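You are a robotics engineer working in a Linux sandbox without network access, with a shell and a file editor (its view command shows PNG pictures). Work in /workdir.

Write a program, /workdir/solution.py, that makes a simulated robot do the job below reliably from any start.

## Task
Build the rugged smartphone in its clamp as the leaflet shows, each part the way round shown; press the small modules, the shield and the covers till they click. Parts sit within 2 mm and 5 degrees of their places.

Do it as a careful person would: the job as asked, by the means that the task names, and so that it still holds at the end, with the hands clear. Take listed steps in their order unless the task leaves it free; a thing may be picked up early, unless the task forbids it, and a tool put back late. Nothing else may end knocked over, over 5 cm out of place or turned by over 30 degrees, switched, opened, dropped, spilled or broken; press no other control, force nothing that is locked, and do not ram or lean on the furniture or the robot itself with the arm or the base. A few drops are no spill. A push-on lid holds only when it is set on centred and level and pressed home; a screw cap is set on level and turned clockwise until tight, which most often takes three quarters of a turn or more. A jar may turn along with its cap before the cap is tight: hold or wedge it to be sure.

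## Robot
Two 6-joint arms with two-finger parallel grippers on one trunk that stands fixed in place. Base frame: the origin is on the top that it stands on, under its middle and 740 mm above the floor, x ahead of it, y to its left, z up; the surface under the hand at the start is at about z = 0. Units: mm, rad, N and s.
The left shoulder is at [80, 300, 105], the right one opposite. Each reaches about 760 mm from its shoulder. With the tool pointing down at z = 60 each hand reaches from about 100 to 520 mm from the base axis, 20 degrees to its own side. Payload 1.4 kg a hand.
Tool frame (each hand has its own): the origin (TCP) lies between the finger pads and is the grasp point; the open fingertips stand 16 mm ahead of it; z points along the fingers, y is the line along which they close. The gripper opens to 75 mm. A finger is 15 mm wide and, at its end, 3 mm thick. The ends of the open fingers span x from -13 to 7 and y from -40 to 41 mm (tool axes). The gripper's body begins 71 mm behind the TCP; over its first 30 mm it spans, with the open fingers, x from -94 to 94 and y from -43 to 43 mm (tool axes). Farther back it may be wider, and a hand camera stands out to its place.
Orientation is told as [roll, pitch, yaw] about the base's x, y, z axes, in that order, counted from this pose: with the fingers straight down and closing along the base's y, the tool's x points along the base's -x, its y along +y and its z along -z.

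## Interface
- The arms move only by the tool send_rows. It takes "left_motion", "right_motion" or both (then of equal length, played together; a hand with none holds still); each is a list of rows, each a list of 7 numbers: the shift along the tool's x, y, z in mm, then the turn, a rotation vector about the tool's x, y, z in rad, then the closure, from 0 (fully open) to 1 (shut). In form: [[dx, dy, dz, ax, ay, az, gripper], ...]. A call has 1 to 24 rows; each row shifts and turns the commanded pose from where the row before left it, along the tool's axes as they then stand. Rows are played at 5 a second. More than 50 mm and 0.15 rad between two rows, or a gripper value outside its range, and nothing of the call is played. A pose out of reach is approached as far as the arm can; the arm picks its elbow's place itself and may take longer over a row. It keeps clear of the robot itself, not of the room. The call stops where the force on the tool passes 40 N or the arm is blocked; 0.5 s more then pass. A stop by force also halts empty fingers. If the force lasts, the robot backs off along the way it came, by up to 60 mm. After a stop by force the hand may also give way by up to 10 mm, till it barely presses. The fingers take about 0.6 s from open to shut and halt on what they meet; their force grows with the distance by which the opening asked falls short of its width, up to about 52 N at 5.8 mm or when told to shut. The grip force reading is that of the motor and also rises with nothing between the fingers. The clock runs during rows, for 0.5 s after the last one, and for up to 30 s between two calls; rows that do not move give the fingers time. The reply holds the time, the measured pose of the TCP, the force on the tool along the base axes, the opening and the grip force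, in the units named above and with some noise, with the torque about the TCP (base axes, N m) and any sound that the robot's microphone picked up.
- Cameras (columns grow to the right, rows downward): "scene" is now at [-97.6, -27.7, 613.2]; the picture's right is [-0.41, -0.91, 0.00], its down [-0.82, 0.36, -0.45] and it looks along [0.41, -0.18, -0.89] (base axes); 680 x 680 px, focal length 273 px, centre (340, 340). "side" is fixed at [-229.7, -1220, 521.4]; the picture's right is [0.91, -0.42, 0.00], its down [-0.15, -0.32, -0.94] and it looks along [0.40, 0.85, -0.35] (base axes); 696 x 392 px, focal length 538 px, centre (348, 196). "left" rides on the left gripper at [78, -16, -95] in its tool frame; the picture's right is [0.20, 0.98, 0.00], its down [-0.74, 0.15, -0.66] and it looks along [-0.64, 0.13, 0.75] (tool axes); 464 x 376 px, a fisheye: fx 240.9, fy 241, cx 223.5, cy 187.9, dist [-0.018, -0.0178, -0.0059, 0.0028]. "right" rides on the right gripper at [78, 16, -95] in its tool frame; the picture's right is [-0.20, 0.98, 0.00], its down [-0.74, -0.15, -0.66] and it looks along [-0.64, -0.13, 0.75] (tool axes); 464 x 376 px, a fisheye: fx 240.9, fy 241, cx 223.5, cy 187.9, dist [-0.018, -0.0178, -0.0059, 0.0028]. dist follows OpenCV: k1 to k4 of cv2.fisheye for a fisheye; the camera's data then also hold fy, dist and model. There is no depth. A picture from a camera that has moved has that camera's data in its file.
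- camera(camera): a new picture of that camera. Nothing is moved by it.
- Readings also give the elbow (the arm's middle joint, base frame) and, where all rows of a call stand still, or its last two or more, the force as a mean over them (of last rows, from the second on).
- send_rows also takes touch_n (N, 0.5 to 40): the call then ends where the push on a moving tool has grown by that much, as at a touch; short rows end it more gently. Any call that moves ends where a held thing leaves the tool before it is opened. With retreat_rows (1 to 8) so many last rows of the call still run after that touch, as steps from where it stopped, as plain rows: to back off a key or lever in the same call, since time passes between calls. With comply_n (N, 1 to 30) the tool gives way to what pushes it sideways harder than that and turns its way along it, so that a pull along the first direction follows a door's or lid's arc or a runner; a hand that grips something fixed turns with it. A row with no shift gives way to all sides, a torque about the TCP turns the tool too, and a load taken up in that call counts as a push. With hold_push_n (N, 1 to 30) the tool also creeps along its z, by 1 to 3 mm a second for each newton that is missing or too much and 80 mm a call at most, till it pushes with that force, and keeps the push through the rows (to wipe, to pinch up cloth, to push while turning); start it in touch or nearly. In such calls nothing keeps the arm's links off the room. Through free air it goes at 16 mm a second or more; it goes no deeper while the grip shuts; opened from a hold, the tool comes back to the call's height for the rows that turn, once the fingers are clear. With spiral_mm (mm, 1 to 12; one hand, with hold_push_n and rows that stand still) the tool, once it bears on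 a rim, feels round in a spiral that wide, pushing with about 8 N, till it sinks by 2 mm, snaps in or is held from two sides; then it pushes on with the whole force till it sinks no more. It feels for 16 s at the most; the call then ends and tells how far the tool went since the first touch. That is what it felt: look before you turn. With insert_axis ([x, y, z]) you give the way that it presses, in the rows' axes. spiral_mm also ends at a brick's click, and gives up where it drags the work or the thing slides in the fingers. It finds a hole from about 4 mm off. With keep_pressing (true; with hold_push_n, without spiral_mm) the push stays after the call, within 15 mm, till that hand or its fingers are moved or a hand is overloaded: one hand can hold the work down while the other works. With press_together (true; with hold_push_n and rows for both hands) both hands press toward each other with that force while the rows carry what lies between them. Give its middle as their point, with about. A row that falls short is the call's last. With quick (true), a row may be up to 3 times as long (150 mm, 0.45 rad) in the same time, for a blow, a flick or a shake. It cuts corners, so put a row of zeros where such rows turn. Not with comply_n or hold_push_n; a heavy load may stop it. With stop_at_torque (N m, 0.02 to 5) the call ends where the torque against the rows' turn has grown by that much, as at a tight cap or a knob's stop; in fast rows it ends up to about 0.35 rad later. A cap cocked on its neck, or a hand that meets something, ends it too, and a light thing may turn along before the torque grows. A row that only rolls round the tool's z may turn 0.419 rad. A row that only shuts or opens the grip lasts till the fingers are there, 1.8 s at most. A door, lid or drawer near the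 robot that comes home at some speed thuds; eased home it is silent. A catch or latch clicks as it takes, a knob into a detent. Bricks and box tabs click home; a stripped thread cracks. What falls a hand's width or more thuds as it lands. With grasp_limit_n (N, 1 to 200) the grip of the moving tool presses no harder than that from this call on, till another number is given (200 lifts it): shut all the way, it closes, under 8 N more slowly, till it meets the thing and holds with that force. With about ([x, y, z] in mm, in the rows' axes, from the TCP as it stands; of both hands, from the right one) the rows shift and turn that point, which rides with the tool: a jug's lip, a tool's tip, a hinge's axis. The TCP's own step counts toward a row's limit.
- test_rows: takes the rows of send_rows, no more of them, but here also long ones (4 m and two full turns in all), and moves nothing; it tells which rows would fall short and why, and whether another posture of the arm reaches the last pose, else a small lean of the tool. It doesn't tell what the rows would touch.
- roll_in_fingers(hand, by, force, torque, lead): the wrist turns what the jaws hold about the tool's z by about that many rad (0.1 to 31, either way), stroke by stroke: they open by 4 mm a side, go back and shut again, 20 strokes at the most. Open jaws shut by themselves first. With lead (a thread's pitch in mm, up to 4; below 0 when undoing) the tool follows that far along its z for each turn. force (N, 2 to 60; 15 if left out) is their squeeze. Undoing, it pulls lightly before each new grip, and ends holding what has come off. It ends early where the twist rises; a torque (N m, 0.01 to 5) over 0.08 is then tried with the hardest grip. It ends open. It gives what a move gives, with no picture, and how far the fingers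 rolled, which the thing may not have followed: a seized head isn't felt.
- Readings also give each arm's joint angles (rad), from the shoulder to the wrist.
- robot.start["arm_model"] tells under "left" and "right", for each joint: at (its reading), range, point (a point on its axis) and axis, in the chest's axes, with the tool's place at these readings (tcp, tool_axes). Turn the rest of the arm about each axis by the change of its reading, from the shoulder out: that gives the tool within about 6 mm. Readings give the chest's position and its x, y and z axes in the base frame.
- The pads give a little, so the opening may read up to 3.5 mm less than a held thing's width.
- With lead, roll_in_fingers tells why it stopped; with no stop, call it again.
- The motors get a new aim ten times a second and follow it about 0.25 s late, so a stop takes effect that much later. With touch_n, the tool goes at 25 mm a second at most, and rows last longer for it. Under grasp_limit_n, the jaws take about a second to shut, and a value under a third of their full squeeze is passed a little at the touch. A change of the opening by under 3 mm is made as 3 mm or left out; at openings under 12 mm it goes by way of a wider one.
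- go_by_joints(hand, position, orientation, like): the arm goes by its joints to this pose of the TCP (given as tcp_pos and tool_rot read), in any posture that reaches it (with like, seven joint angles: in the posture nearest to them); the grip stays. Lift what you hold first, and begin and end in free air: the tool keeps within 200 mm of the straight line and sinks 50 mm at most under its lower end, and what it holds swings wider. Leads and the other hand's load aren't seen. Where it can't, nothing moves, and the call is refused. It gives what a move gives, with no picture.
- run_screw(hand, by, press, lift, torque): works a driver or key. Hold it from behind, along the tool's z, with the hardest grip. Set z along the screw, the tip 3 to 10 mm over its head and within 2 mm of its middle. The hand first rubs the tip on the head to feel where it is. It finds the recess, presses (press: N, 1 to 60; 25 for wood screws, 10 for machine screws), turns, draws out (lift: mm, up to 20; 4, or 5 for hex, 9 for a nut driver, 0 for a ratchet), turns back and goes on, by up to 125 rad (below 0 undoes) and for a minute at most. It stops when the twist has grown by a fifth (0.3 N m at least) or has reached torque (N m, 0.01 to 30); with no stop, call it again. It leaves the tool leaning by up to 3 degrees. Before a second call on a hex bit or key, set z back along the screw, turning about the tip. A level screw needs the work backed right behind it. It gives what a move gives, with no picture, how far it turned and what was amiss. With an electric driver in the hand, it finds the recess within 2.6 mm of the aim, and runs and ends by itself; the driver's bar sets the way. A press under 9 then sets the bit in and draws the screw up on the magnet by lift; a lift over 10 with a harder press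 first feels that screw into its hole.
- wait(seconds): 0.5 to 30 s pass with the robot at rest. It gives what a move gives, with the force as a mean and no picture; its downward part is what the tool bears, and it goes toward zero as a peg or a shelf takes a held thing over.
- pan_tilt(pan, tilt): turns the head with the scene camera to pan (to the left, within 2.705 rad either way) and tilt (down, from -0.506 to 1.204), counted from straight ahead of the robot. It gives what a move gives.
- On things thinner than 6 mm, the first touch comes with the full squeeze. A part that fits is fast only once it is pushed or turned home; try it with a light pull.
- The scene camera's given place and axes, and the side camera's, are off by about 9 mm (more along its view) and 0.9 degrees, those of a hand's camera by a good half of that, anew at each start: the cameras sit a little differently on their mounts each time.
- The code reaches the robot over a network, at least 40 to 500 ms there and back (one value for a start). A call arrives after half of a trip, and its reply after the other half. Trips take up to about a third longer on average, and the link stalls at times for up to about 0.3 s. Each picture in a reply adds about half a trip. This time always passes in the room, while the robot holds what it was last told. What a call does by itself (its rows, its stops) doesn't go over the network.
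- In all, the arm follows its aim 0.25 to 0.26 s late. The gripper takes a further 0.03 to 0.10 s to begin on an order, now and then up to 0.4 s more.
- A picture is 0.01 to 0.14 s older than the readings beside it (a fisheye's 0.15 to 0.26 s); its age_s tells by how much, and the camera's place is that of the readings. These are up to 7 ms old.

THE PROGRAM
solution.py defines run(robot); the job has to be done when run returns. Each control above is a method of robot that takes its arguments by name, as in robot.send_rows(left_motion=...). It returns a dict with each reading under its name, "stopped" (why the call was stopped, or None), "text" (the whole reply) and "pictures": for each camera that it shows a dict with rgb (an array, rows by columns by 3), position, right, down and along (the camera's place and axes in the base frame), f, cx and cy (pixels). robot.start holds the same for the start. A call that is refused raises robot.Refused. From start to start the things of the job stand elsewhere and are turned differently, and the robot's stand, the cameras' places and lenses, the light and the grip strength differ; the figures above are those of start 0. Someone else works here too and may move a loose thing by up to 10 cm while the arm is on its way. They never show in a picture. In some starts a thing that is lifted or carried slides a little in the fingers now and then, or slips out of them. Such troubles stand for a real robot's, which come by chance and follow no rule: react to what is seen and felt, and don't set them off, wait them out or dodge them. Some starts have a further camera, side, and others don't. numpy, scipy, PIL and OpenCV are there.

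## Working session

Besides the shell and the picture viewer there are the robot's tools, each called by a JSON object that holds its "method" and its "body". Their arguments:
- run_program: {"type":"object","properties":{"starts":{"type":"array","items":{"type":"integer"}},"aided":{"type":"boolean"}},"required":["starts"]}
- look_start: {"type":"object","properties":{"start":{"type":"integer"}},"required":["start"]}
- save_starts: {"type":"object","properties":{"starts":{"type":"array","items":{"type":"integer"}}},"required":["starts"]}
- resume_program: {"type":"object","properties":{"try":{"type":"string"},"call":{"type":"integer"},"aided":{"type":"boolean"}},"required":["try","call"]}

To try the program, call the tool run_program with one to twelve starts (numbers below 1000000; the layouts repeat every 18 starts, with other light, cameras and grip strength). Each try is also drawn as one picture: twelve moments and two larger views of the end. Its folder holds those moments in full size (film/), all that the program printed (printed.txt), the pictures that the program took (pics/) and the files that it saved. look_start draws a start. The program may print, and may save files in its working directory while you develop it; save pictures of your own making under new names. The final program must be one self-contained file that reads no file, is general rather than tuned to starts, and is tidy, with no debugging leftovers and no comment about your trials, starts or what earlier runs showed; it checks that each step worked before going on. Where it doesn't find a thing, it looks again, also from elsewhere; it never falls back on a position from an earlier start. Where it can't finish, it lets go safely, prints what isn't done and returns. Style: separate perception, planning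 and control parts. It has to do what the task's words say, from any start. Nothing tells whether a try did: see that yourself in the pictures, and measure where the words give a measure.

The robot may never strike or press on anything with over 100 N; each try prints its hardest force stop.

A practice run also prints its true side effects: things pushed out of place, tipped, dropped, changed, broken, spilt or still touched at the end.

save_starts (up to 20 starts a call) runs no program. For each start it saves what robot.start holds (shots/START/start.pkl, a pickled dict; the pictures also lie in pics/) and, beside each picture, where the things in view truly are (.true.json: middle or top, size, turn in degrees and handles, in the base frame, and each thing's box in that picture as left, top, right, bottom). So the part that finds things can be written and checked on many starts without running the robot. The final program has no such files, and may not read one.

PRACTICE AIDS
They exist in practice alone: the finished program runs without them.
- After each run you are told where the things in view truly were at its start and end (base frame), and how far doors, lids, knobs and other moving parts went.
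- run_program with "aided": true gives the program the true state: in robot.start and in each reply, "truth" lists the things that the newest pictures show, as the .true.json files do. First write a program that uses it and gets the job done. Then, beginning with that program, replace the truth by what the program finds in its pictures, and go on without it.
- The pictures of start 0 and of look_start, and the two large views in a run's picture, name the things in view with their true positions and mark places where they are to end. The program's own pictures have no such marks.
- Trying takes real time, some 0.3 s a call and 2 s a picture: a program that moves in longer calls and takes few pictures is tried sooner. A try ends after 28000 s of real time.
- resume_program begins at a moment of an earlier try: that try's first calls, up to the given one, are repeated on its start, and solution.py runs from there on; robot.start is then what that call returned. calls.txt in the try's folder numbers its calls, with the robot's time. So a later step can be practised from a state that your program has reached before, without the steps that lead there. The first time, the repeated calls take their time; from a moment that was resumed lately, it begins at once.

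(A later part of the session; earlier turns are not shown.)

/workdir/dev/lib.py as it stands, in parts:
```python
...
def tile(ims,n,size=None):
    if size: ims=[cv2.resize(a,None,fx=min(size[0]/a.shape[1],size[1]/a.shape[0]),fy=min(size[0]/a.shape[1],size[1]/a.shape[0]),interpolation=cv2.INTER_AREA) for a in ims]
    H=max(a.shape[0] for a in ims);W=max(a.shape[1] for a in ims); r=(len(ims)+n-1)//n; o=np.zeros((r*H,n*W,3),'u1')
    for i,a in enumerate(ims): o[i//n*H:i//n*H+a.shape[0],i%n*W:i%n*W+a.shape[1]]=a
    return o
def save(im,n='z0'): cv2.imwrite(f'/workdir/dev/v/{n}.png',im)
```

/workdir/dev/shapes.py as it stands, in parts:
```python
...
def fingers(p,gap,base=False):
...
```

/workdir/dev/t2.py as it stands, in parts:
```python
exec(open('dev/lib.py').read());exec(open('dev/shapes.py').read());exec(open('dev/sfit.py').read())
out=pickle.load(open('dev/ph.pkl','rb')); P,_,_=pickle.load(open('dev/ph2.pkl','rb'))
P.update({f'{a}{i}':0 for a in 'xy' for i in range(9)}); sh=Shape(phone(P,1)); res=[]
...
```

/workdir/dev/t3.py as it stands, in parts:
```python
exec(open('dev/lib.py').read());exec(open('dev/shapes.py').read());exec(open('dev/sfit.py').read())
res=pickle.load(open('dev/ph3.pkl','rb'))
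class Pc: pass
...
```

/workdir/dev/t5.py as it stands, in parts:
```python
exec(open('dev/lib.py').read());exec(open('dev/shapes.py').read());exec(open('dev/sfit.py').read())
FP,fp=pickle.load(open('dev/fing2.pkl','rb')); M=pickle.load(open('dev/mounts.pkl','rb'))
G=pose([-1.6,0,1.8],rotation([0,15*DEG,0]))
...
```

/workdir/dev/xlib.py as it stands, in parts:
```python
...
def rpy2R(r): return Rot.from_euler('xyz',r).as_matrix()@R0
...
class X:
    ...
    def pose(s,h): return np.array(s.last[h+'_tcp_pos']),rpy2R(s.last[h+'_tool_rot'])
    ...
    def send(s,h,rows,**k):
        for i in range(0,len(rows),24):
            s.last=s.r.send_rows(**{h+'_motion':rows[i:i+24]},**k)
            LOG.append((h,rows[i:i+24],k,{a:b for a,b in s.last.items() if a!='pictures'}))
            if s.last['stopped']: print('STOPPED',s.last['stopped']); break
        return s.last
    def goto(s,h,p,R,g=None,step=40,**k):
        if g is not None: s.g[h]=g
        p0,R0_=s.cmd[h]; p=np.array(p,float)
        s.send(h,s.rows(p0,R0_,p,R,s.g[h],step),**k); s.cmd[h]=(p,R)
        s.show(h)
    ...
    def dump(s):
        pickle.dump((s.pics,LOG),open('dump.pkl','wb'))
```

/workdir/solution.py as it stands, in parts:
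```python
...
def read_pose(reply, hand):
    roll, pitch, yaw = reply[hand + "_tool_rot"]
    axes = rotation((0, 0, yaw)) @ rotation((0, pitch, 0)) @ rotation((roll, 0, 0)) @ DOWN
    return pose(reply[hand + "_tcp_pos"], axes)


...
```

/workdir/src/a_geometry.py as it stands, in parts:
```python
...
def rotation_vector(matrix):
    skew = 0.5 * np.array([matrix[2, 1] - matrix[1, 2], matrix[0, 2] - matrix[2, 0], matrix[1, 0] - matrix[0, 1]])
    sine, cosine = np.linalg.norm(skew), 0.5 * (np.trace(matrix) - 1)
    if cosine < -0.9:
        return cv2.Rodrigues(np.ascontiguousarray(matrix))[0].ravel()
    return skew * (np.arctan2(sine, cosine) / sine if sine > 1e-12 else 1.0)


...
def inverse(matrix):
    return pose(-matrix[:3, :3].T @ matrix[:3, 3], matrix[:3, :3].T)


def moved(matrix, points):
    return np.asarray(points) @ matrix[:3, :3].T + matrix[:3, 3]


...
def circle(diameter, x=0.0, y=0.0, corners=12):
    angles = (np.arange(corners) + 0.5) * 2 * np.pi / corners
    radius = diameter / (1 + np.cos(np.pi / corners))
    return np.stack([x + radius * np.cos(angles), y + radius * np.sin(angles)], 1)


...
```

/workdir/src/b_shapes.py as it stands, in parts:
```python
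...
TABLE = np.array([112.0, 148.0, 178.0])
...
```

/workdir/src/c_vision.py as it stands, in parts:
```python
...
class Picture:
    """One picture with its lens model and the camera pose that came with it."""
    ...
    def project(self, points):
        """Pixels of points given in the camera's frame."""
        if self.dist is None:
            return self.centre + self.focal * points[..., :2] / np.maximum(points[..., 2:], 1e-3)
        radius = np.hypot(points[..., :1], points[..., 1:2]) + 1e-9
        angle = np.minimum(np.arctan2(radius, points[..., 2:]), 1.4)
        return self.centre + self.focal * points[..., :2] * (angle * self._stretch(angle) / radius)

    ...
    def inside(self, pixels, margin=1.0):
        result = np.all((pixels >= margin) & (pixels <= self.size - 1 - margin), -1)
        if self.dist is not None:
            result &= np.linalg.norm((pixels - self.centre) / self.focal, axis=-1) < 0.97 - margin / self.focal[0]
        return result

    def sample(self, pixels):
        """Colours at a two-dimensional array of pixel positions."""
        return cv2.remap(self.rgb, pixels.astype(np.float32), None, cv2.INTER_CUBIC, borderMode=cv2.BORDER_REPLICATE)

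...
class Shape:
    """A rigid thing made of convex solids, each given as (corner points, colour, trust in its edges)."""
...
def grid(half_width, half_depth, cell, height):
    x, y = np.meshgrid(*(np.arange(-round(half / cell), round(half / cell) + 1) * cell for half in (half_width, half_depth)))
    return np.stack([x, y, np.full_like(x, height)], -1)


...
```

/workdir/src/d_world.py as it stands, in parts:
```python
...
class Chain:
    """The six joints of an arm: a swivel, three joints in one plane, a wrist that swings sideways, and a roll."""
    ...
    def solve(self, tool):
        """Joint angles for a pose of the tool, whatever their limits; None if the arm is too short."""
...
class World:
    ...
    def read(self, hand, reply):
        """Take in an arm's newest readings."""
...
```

```bash
cd /workdir && cat > dev/t.py <<'E'
exec(open('dev/lib.py').read());exec(open('dev/sfit.py').read())
out,st=pickle.load(open(sorted(glob.glob('runs/*/out.pkl'))[-1],'rb')); ch=Chain(st,'right')
seq=sum(out.values(),[]); n=len(seq); im=np.full((9*150,1900,3),255,'u1')
B=np.array([[.7071,.7071,0],[-.7071,.7071,0],[0,0,1]])
c=np.array([np.r_[B@v[0][:3,3]*2,ch.solve(v[0])*1e3] for v in seq]); r=np.array([np.r_[B@v[1][:3,3]*2,ch.solve(v[1])*1e3] for v in seq]); m=np.median(c,0)
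for j in range(9):
    for d,col in ((c,(0,0,220)),(r,(200,0,0))):
        p=np.c_[10+np.arange(n)*7.5,j*150+75-np.clip(d[:,j]-m[j],-14,14)*5].astype('i4'); cv2.polylines(im,[p],False,col,1,cv2.LINE_AA)
        for q in p: cv2.circle(im,tuple(map(int,q)),1,col,-1)
save(im)
print((r-c)[-40::2,:3].T/2)
E
python dev/t.py
```

```text
[[ 0.38  0.87 -0.12  0.87 -0.26  0.59  0.8   0.31  0.73 -0.61 -0.26 -0.26  1.23 -0.82  0.31  0.45  0.17  0.66  0.1   0.73]
 [ 0.8   1.72  1.44  1.44  2.15  1.44  1.65  0.87  0.73  0.8   1.3   1.58  0.8   1.02  0.87  1.16  1.02  0.38  0.94  0.87]
 [ 2.2   2.9   1.    1.1   1.1   1.7   2.    1.4   2.4   1.7   1.9   2.4   2.5   0.8   1.8   1.9   1.4   1.3   2.2   2.2 ]]
```

View /workdir/dev/v/z0.png

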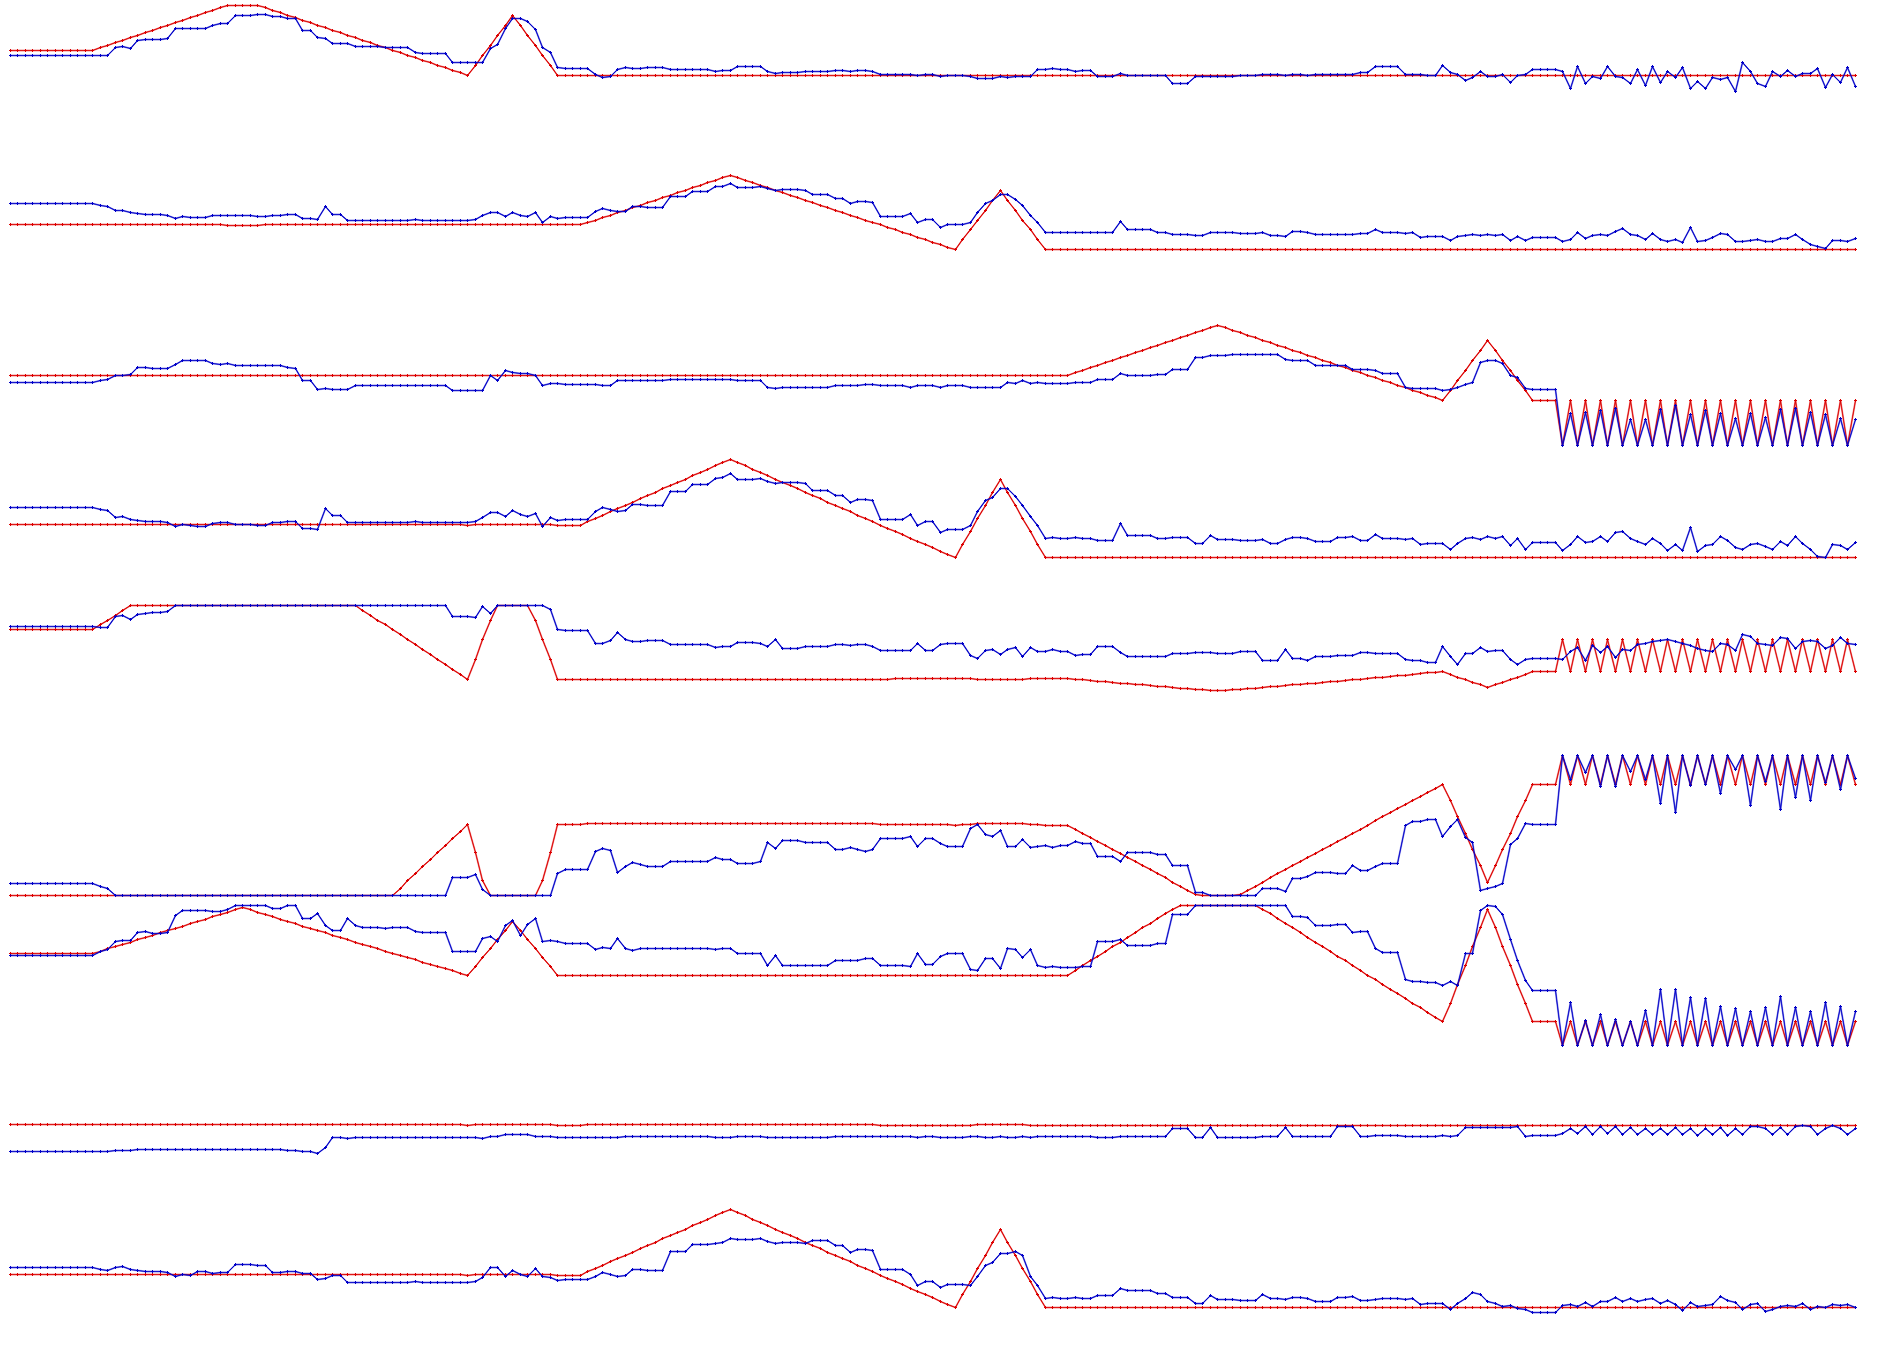

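```bash
cd /workdir && cat > dev/t.py <<'E'
exec(open('dev/lib.py').read());exec(open('dev/sfit.py').read())
D={}
for run in ('005_start1','005_start8'):
    pics,L=pickle.load(open(f'runs/{run}/dump.pkl','rb'))
    for tag,h,r,l in pics:
        for t in r['truth']:
            if t['name']=='leaflet': continue
            p=Picture(r['pictures'][h]); c=moved(inverse(p.pose),t['centre']); d=np.linalg.norm(c); uv=p.project(c)
            if d<200 and p.inside(uv,30) and uv[1]<170: D.setdefault(t['name'],[]).append((d,p,uv,t))
def crops(names,n,size):
  ims=[]
  for k in names:
    v=sorted(D[k],key=lambda a:a[0])[:n]; v+=v[-1:]*(n-len(v))
    for d,p,uv,t in v:
        r=(np.hypot(*t['size'][:2])*0.5+9)*241/d; g=np.linspace(r,-r,size); X,Y=np.meshgrid(g,g); a=p.sample(np.stack([X+uv[0],Y+uv[1]],-1))
        ims.append((255*(np.clip(a,0,255)/255)**.7)[...,::-1].astype('u1'))
  return ims
N=['large black camera','gold camera','small teal camera','white earpiece','loudspeaker','yellow card reader','blue charging module','silver buzzer','red headphone jack','copper shield']
save(tile(crops(N,3,280),6)); save(tile(crops(['green main board','silver battery','black camera cover','grey speaker cover','orange battery door'],2,450),4),'z1')
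print({k:len(v) for k,v in D.items()})
E
python dev/t.py
```

```text
{'grey speaker cover': 12, 'blue charging module': 17, 'yellow card reader': 11, 'orange battery door': 10, 'black camera cover': 9, 'silver buzzer': 9, 'red headphone jack': 5, 'small teal camera': 6, 'white earpiece': 5, 'loudspeaker': 7, 'gold camera': 10, 'green main board': 6, 'large black camera': 8, 'copper shield': 1, 'silver battery': 9}
```

View /workdir/dev/v/z0.png

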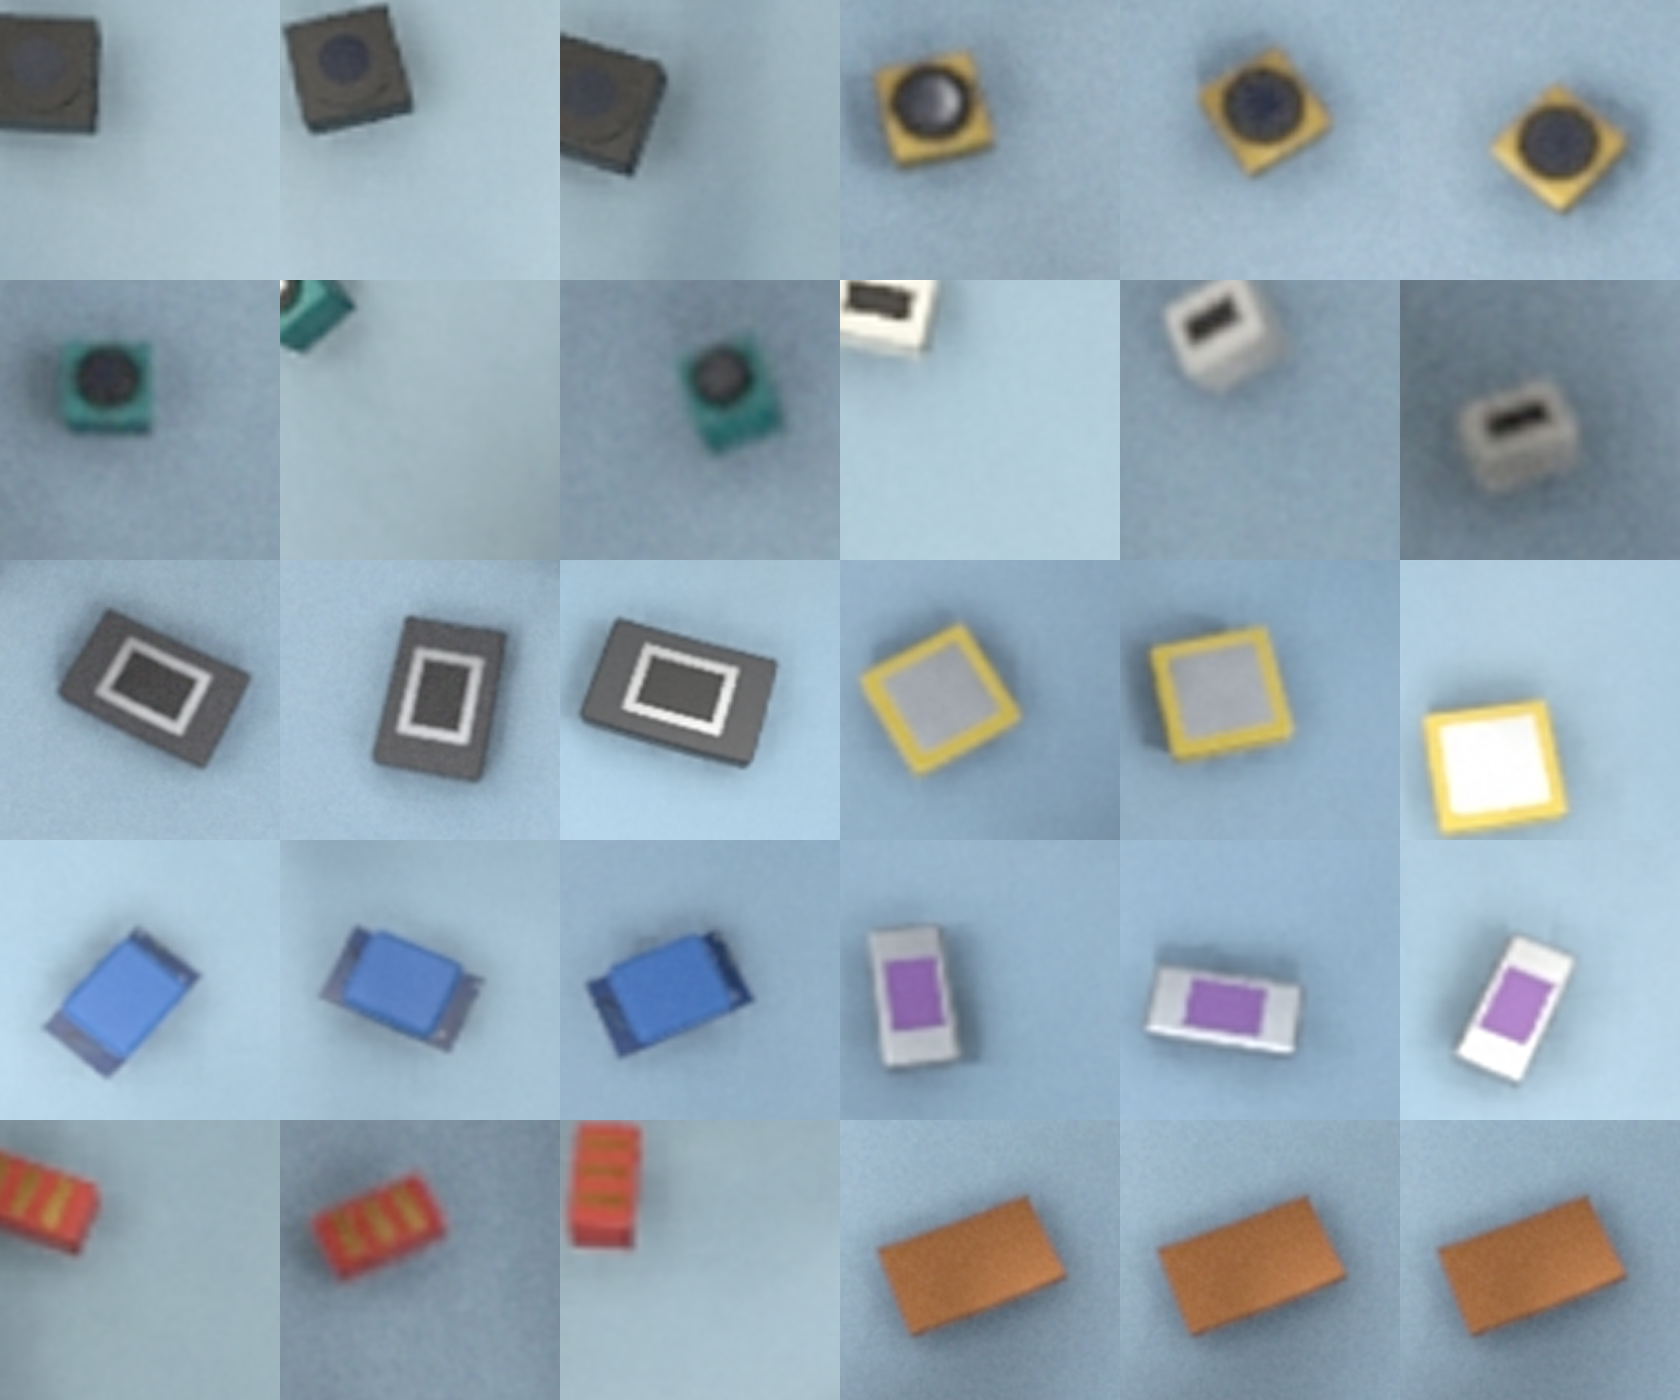

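View /workdir/dev/v/z1.png

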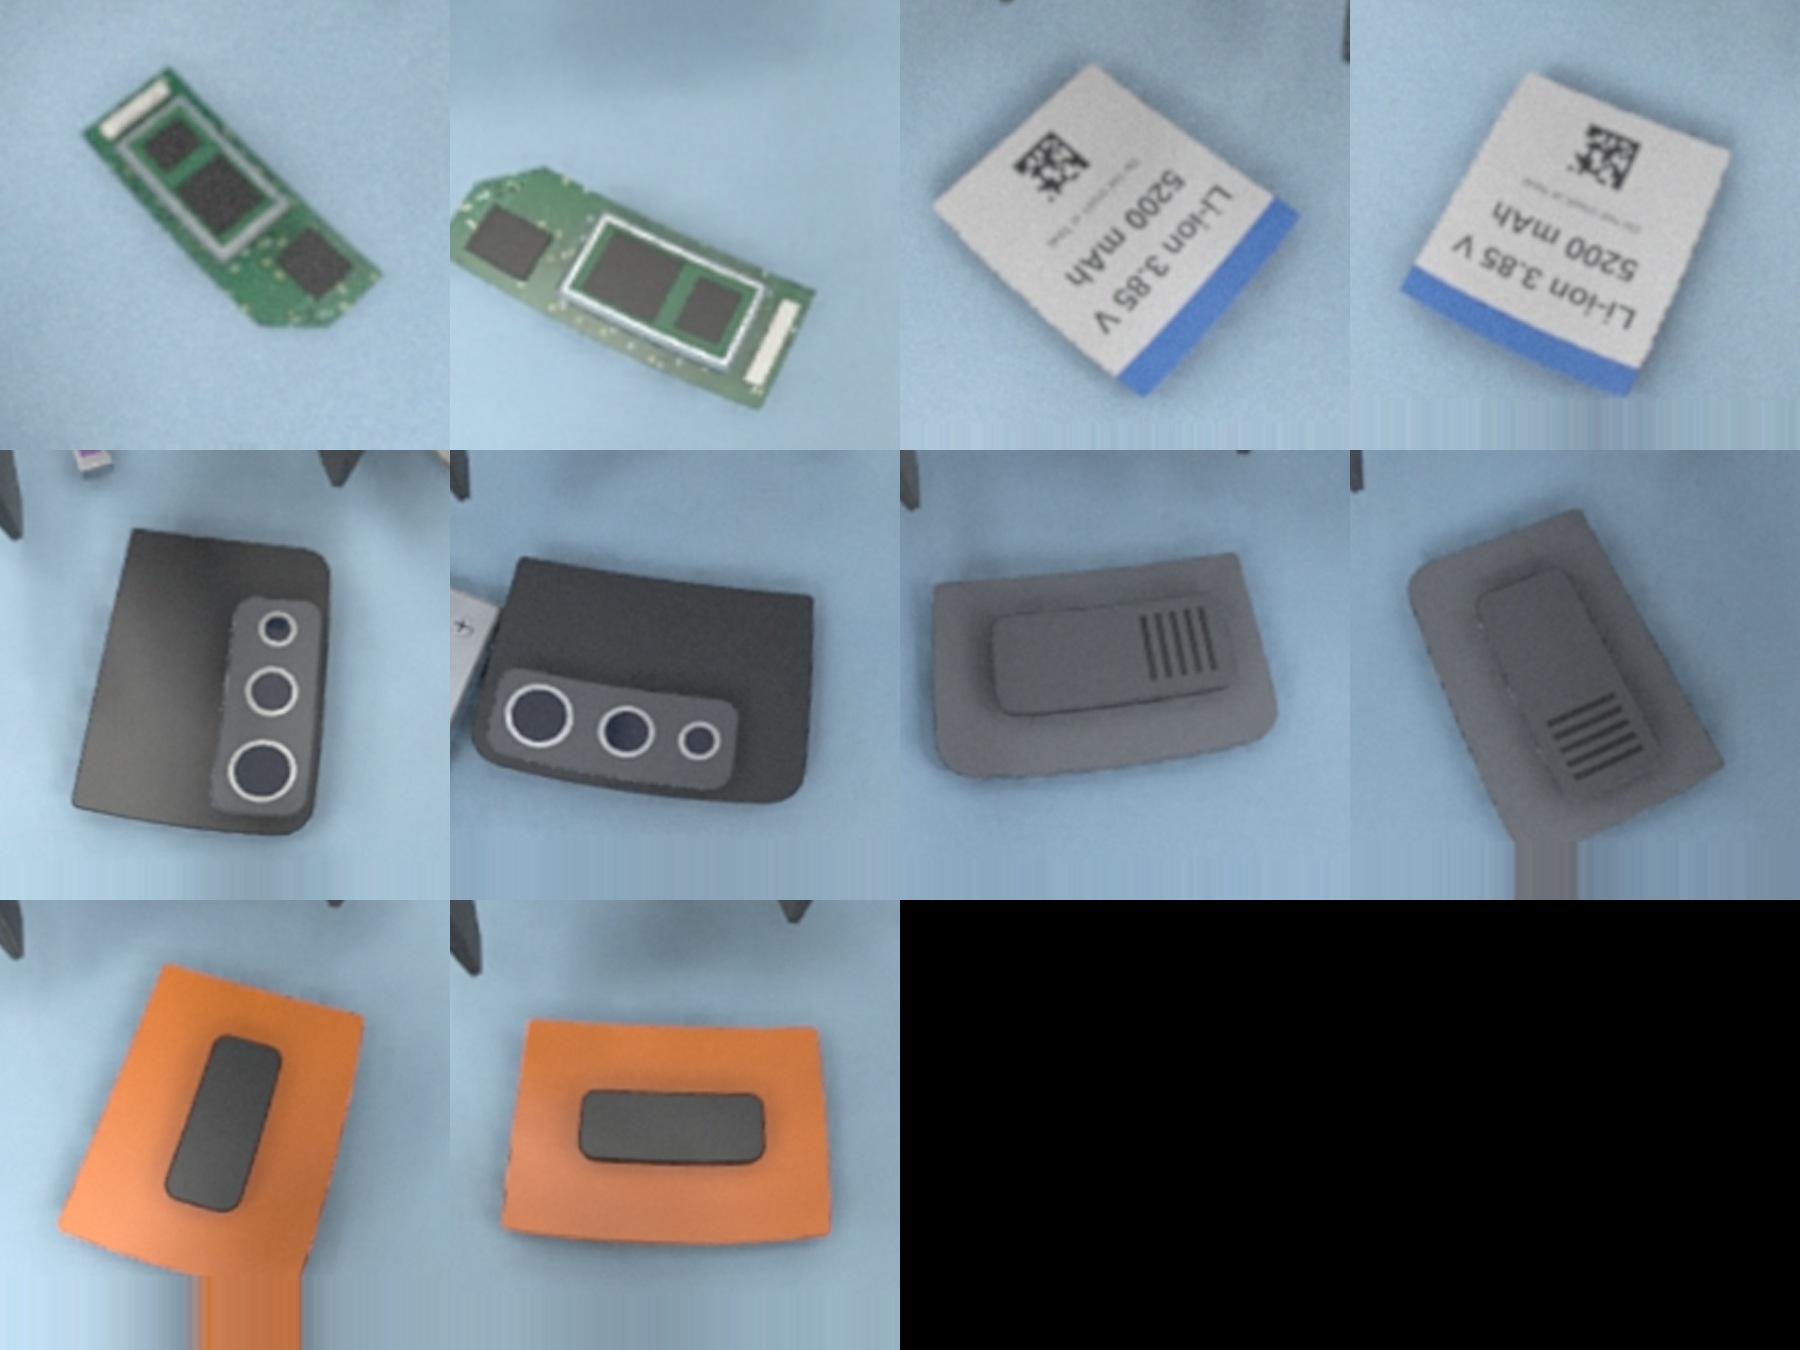

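```bash
cd /workdir && cat > dev/t.py <<'E'
exec(open('dev/lib.py').read())
A=[];Y=[]
for s in (1,19):
    out,st=pickle.load(open(f'runs/007_start{s}/out.pkl','rb'))
    for seq in out:
        c=np.array([v[0] for v in seq])*1e3;r=np.array([v[1] for v in seq])*1e3;r2=np.array([v[2] for v in seq])*1e3
        lag=(c-r2); lag-=lag.mean(0); dc=np.diff(c,axis=0)
        A.append(np.stack([dc[1:],lag[1:-1],np.sign(dc[1:]),dc[:-1],np.sign(dc[:-1])],-1)); Y.append((r[1:]-r2[:-1])[1:])
A=np.concatenate(A);Y=np.concatenate(Y)
for nm,m in (('small',np.abs(A[:,:,0]).max(1)<5.5),('big',np.abs(A[:,:,0]).max(1)>5.5)):
  R=[]
  for j in range(6):
    x=np.linalg.lstsq(A[m,j],Y[m,j],rcond=None)[0]; e=Y[m,j]-A[m,j]@x; R.append(e); print(nm,j,x,e.std().round(2),Y[m,j].std().round(2))
  print(np.corrcoef(R).round(1))
out,st=pickle.load(open('runs/008_start1/out.pkl','rb')); ch=Chain(st,'right')
for k in ('rad','tan','z'):
    r=np.array([v[1][:3,3] for v in out[k]]); d=np.diff(r,axis=0); print(k,np.percentile(np.linalg.norm(d[:49],axis=1),[25,50,75,90,100]),d[:49].std(0),d[49:61].std(0))
print([v[3] for v in out['z'][:50:3]])
E
python dev/t.py
```

```text
small 0 [ 0.61  0.55  0.28 -0.05 -0.08] 1.7 2.62
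small 1 [ 0.4   0.42 -0.06  0.04 -0.12] 1.81 2.49
small 2 [ 0.86  0.38 -0.71 -0.02  0.31] 2.29 3.03
small 3 [ 0.68  0.57 -0.5   0.03 -0.07] 2.48 3.31
small 4 [ 0.65  0.6  -0.08 -0.18  0.29] 1.79 2.63
small 5 [ 0.43  0.65  0.24 -0.09  0.31] 2.22 3.14
[[ 1.  -0.   0.2 -0.1  0.6  0.4]
 [-0.   1.  -0.6  0.5 -0.1  0.1]
 [ 0.2 -0.6  1.  -0.7  0.1  0. ]
 [-0.1  0.5 -0.7  1.  -0.1 -0.1]
 [ 0.6 -0.1  0.1 -0.1  1.   0.5]
 [ 0.4  0.1  0.  -0.1  0.5  1. ]]
big 0 [ 0.85  0.74 -0.69  0.04 -0.44] 2.03 6.09
big 1 [ 0.58  0.44 -0.08  0.15 -0.16] 2.32 5.02
big 2 [0.7  0.5  0.03 0.09 0.33] 2.83 5.59
big 3 [ 0.74  0.66  0.25  0.12 -0.65] 2.54 6.88
big 4 [ 0.81  0.69 -0.82 -0.03  0.06] 1.9 5.44
big 5 [ 0.75  0.74  0.57 -0.04  0.2 ] 2.73 6.69
[[ 1.  -0.   0.   0.   0.5  0.6]
 [-0.   1.  -0.5  0.4 -0.1 -0.1]
 [ 0.  -0.5  1.  -0.6  0.   0. ]
 [ 0.   0.4 -0.6  1.  -0.1 -0.1]
 [ 0.5 -0.1  0.  -0.1  1.   0.4]
 [ 0.6 -0.1  0.  -0.1  0.4  1. ]]
rad [0.   0.1  0.46 1.03 1.87] [0.32 0.32 0.28] [0.66 0.84 0.64]
tan [0.   0.1  0.45 0.87 1.46] [0.31 0.29 0.14] [0.56 0.44 0.17]
z [0.   0.1  0.41 0.85 1.6 ] [0.22 0.29 0.32] [0.31 0.51 0.78]
[[-1.0, -0.4, -0.1], [0.2, 0.6, -0.2], [4.4, 4.3, -0.3], [0.2, 1.1, 0.6], [-0.2, 0.8, -0.4], [-0.2, 0.8, -1.0], [-0.6, 0.9, -0.8], [-1.6, -1.0, -0.3], [1.0, 0.1, -0.7], [0.3, 1.0, -0.8], [1.5, 0.3, 0.1], [0.4, 1.0, 0.7], [1.2, 0.4, -0.1], [0.6, 0.4, 1.5], [1.0, 1.0, 0.9], [0.7, 0.0, 0.6], [0.7, 0.4, 1.2]]
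```

```bash
cd /workdir && cat > dev/e5.py <<'E'
def run(robot):
    x=X(robot); rng=np.random.default_rng(0); x.show=lambda h:None
    h='right'; x.goto(h,[300,-60,90],rpy2R([0,0,0.7])); out={}
    def rec(name,steps,n=1,still=0,**k):
        seq=out.setdefault(name,[])
        for d in steps:
            p,R=x.cmd[h]; x.send(h,[list(map(float,R.T@np.array(d,float)/n))+[0,0,0,0]]*n+[[0]*7]*still,**k); x.cmd[h]=(p+d,R)
            seq.append((pose(*x.cmd[h]),read_pose(x.last,h),x.last[h+'_joint angles'],x.last[h+'_contact_force'],x.last['t']))
    z=np.array([0,0,1.]); b=np.array([-1,1,0])*.7071
    rec('a',[-.5*z]*20,24); rec('b',[-.5*z]*20,10); rec('c',[-.5*z]*20,4); rec('d',[-.5*z]*20,1); rec('e',[-.5*z]*20,1,touch_n=30)
    rec('f',[.02*b,-.02*b]*10); rec('g',[.1*b,-.1*b]*10); rec('h',[.25*b,-.25*b]*10); rec('i',[.6*b,-.6*b]*10,1,3)
    pickle.dump((out,robot.start),open('out.pkl','wb'))
E
cat src/[a-d]_*.py dev/xlib.py dev/e5.py > solution.py
```

```text
(no output)
```

{"method": "run_program", "body": {"starts": [1], "aided": true}}

```text
start 1: the program ran to its end; ended at 292 s after 181 calls; force stops 0; side effects: none; picture: runs/009_start1/film.png
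truly, at the start (base frame, mm): green main board middle [128.0, 168.0, 4.0], turned 86.0 degrees; silver battery middle [303.0, 325.0, 5.0], turned 86.0 degrees; large black camera middle [377.0, 208.0, 4.0], turned -62.0 degrees; gold camera middle [219.0, 167.0, 4.0], turned 7.0 degrees; small teal camera middle [385.0, 63.0, 4.0], turned 86.0 degrees; white earpiece middle [298.0, 137.0, 4.0], turned 38.0 degrees; loudspeaker middle [179.0, 75.0, 4.0], turned 15.0 degrees; blue charging module middle [272.0, -253.0, 4.0], turned -155.0 degrees; yellow card reader middle [220.0, -312.0, 3.0], turned -167.0 degrees; silver buzzer middle [170.0, -59.0, 3.0], turned 61.0 degrees; red headphone jack middle [359.0, 23.0, 4.0], turned 16.0 degrees; black camera cover middle [311.0, -165.0, 7.0], turned 8.0 degrees; grey speaker cover middle [324.0, -372.0, 7.0], turned 87.0 degrees; orange battery door middle [187.0, -231.0, 7.0], turned 131.0 degrees; copper shield middle [199.0, 293.0, 3.0], turned 34.0 degrees; leaflet middle [524.0, 0.0, 133.0], turned -90.0 degrees
truly, at the end (base frame, mm): green main board middle [128.0, 168.0, 4.0], turned 86.0 degrees; silver battery middle [303.0, 325.0, 5.0], turned 86.0 degrees; large black camera middle [377.0, 208.0, 4.0], turned -62.0 degrees; gold camera middle [219.0, 167.0, 4.0], turned 7.0 degrees; small teal camera middle [385.0, 63.0, 4.0], turned 86.0 degrees; white earpiece middle [298.0, 137.0, 4.0], turned 38.0 degrees; loudspeaker middle [179.0, 75.0, 4.0], turned 15.0 degrees; blue charging module middle [272.0, -253.0, 4.0], turned -155.0 degrees; yellow card reader middle [220.0, -312.0, 3.0], turned -167.0 degrees; silver buzzer middle [170.0, -59.0, 3.0], turned 61.0 degrees; red headphone jack middle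 [359.0, 23.0, 4.0], turned 16.0 degrees; black camera cover middle [311.0, -165.0, 7.0], turned 8.0 degrees; grey speaker cover middle [324.0, -372.0, 7.0], turned 87.0 degrees; orange battery door middle [187.0, -231.0, 7.0], turned 131.0 degrees; copper shield middle [199.0, 293.0, 3.0], turned 34.0 degrees; leaflet middle [524.0, 0.0, 133.0], turned -90.0 degrees
```

```bash
cd /workdir && cat > dev/t.py <<'E'
exec(open('dev/lib.py').read());exec(open('dev/sfit.py').read())
out,st=pickle.load(open(sorted(glob.glob('runs/*/out.pkl'))[-1],'rb')); ch=Chain(st,'right')
seq=sum(out.values(),[]); n=len(seq); im=np.full((6*150,1900,3),255,'u1')
B=np.array([[.7071,.7071,0],[-.7071,.7071,0],[0,0,1]])
r=np.array([np.r_[B@(v[1]-v[0])[:3,3]*5,rotation_vector(v[1][:3,:3]@v[0][:3,:3].T)*1e3] for v in seq])
for j in range(6):
    cv2.line(im,(0,j*150+75),(1900,j*150+75),(200,200,200))
    p=np.c_[10+np.arange(n)*10,j*150+75-np.clip(r[:,j],-14,14)*5].astype('i4'); cv2.polylines(im,[p],False,(200,0,0),1,cv2.LINE_AA)
    for q in p: cv2.circle(im,tuple(map(int,q)),2,(200,0,0),-1)
for k in range(10): cv2.line(im,(5+200*k,0),(5+200*k,900),(0,0,200))
save(im)
E
python dev/t.py
```

```text
(no output)
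```

View /workdir/dev/v/z0.png

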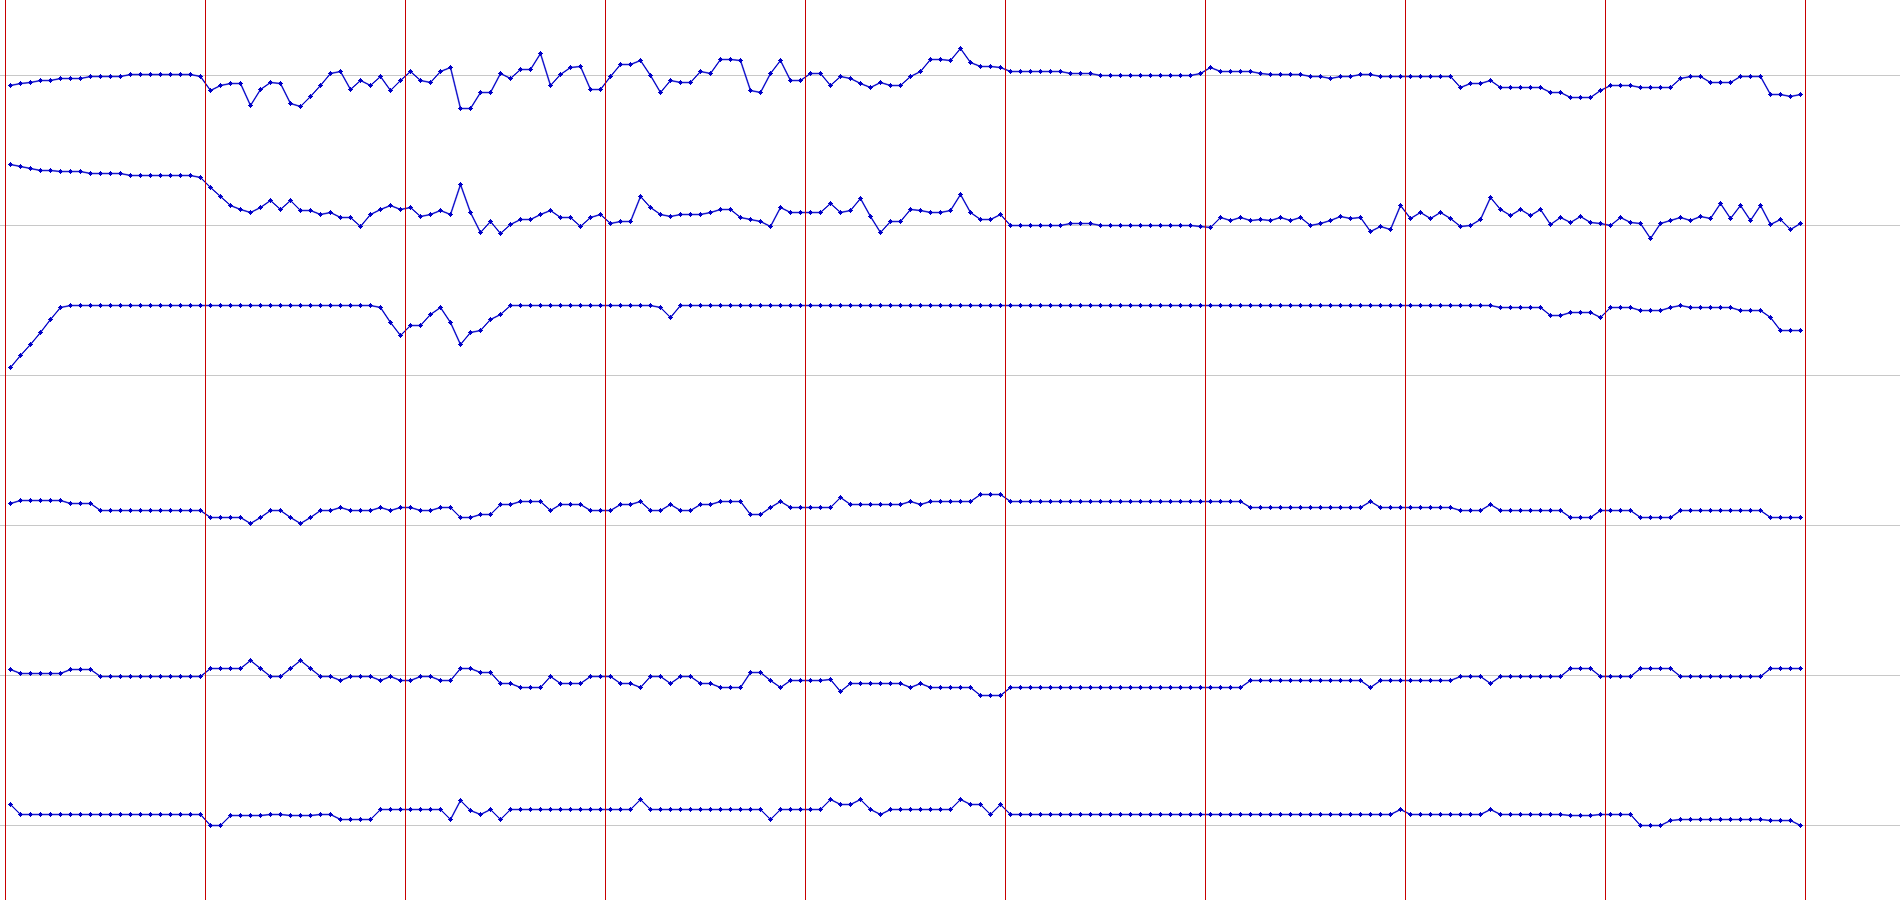

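```bash
cd /workdir && cat > dev/t.py <<'E'
exec(open('dev/lib.py').read())
out,st=pickle.load(open(sorted(glob.glob('runs/*/out.pkl'))[-1],'rb'))
for k in 'abcde': print(k,np.array([(v[1]-v[0])[2,3] for v in out[k]]).round(1),np.diff([v[4] for v in out[k]]).mean())
print(np.array([v[1][:3,3] for v in out['a']]).T); print(np.array([v[3] for v in out['a']]).T)
E
python dev/t.py
```

```text
a [0.3 0.8 1.2 1.7 2.2 2.7 3.2 3.7 4.2 4.6 5.1 5.6 6.1 6.5 7.  7.5 8.  8.5 8.9 9.4] 5.373684210526316
b [10.  10.1 10.5  9.5  8.2  7.   7.3  7.   5.5  5.9  4.9  5.   4.5  4.2  3.   2.8  2.9  2.7  2.1  1.6] 2.5631578947368414
c [2.  2.  2.4 2.7 2.1 1.2 1.7 1.8 2.2 2.4 3.  3.3 3.8 3.2 2.9 3.2 3.4 3.8 3.1 3.6] 1.3631578947368423
d [3.6 4.  4.4 3.7 3.7 2.7 2.3 2.9 3.4 3.7 4.2 3.7 4.3 4.9 3.4 3.9 4.2 4.2 3.1 3.6] 0.7684210526315801
e [3.9 4.2 3.5 3.8 3.8 3.7 4.3 3.3 3.9 4.4 4.3 4.2 4.2 4.7 5.2 4.6 5.  4.4 4.9 4.5] 0.7578947368421055
[[298.  298.1 298.2 298.3 298.3 298.4 298.4 298.4 298.5 298.5 298.5 298.5 298.6 298.6 298.6 298.6 298.6 298.6 298.6 298.6]
 [-58.6 -58.6 -58.6 -58.6 -58.6 -58.6 -58.6 -58.6 -58.6 -58.6 -58.6 -58.6 -58.6 -58.6 -58.6 -58.6 -58.6 -58.6 -58.6 -58.7]
 [ 89.8  89.8  89.7  89.7  89.7  89.7  89.7  89.7  89.7  89.6  89.6  89.6  89.6  89.5  89.5  89.5  89.5  89.5  89.4  89.4]]
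[[-0.9 -0.9 -0.6 -1.  -0.6 -0.9 -0.6 -0.5 -0.8 -1.1 -0.6 -0.4  0.9 -0.7  0.  -0.6  0.2  0.2 -0.1 -0.7]
 [-0.8 -0.6 -0.7 -1.8  0.5 -1.1 -0.8 -0.3 -0.3 -0.5 -0.6  0.  -0.4 -0.4 -1.2 -0.4  0.   0.2 -0.5 -0.9]
 [ 0.3 -1.  -0.8 -0.5 -0.7 -0.7 -0.2 -0.1 -0.2  0.  -0.3  0.1  0.7 -0.8 -0.2 -0.7 -0.3 -0.1 -0.1  0. ]]
```

```bash
cd /workdir && python - <<'E'
import pickle
P,_,_=pickle.load(open('dev/ph2.pkl','rb')); print({k:round(float(v),2) for k,v in P.items()})
E
cat > dev/t.py <<'E'
exec(open('dev/lib.py').read());exec(open('dev/shapes.py').read());exec(open('dev/sfit.py').read())
out=pickle.load(open('dev/ph.pkl','rb')); res={(r[0],r[3]['t']):r for r in pickle.load(open('dev/ph3.pkl','rb'))}
FP,fposes=pickle.load(open('dev/fing2.pkl','rb')); fs=Shape(fingers(FP,75))
g=grid(90,44,0.1,18.)[::-1]; acc=np.zeros(g.shape); W=np.zeros(g.shape[:2])
for s,h,pic,l,T,sup,cnt,oth,_ in out:
    r=res.get((s,l['t']))
    if r is None: continue
    pts=moved(r[4],g); px=pic.project(pts); eye=inverse(r[4])[:3,3]; d=np.linalg.norm(eye-g,axis=2); cos=(eye[2]-18)/d
    ok=pic.inside(px,3)&(px[...,1]<140); w=ok*(cos**12)*(150/d)**4
    acc+=pic.sample(px)*(TABLE/pic.table_colour)*w[...,None]; W+=w
a=acc/(W[...,None]+1e-12); a=np.clip(a*1.6,0,255).astype('u1')[...,::-1].copy()
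for x in range(-80,90,10): cv2.putText(a,str(x),(900+x*10-10,20),0,.5,(0,255,255)); cv2.line(a,(900+x*10,24),(900+x*10,34),(0,255,255))
for y in range(-40,50,10): cv2.putText(a,str(y),(0,440-y*10+4),0,.5,(0,255,255)); cv2.line(a,(34,440-y*10),(44,440-y*10),(0,255,255))
save(a)
E
python dev/t.py
```

```text
{'F': 18.0, 'pw': 245.4, 'pd': 86.92, 'pz': 6.72, 'jx': 96.18, 'jd': 53.75, 'jz': 17.86, 'bw': 164.53, 'bd': 78.12, 'br': 7.93, 'rz': 21.99, 'rt': 3.01, 'b0': 13.96, 'cw': 17.83, 'cd': 41.89, 'cx': -42.97, 'cy': -3.03, 'tw': 49.73, 'td': 59.85, 'tx': 3.12, 'ty': -0.04, 'kw': 6.63, 'kd': 3.78, 'gw': 3.79, 'gd': 1.7, 'kz': 0.14, 'cl': 0.45, 'wt': 1.4, 'wz': 1.73, 'x0': 0.0, 'x1': -0.09, 'x2': -0.05, 'x3': -0.11, 'x4': 0.22, 'x5': 0.17, 'x6': 0.0, 'x7': 0.15, 'x8': 0.19, 'y0': 0.0, 'y1': -0.01, 'y2': -0.06, 'y3': -0.08, 'y4': 0.06, 'y5': -0.04, 'y6': 0.0, 'y7': -0.05, 'y8': -0.07}
```

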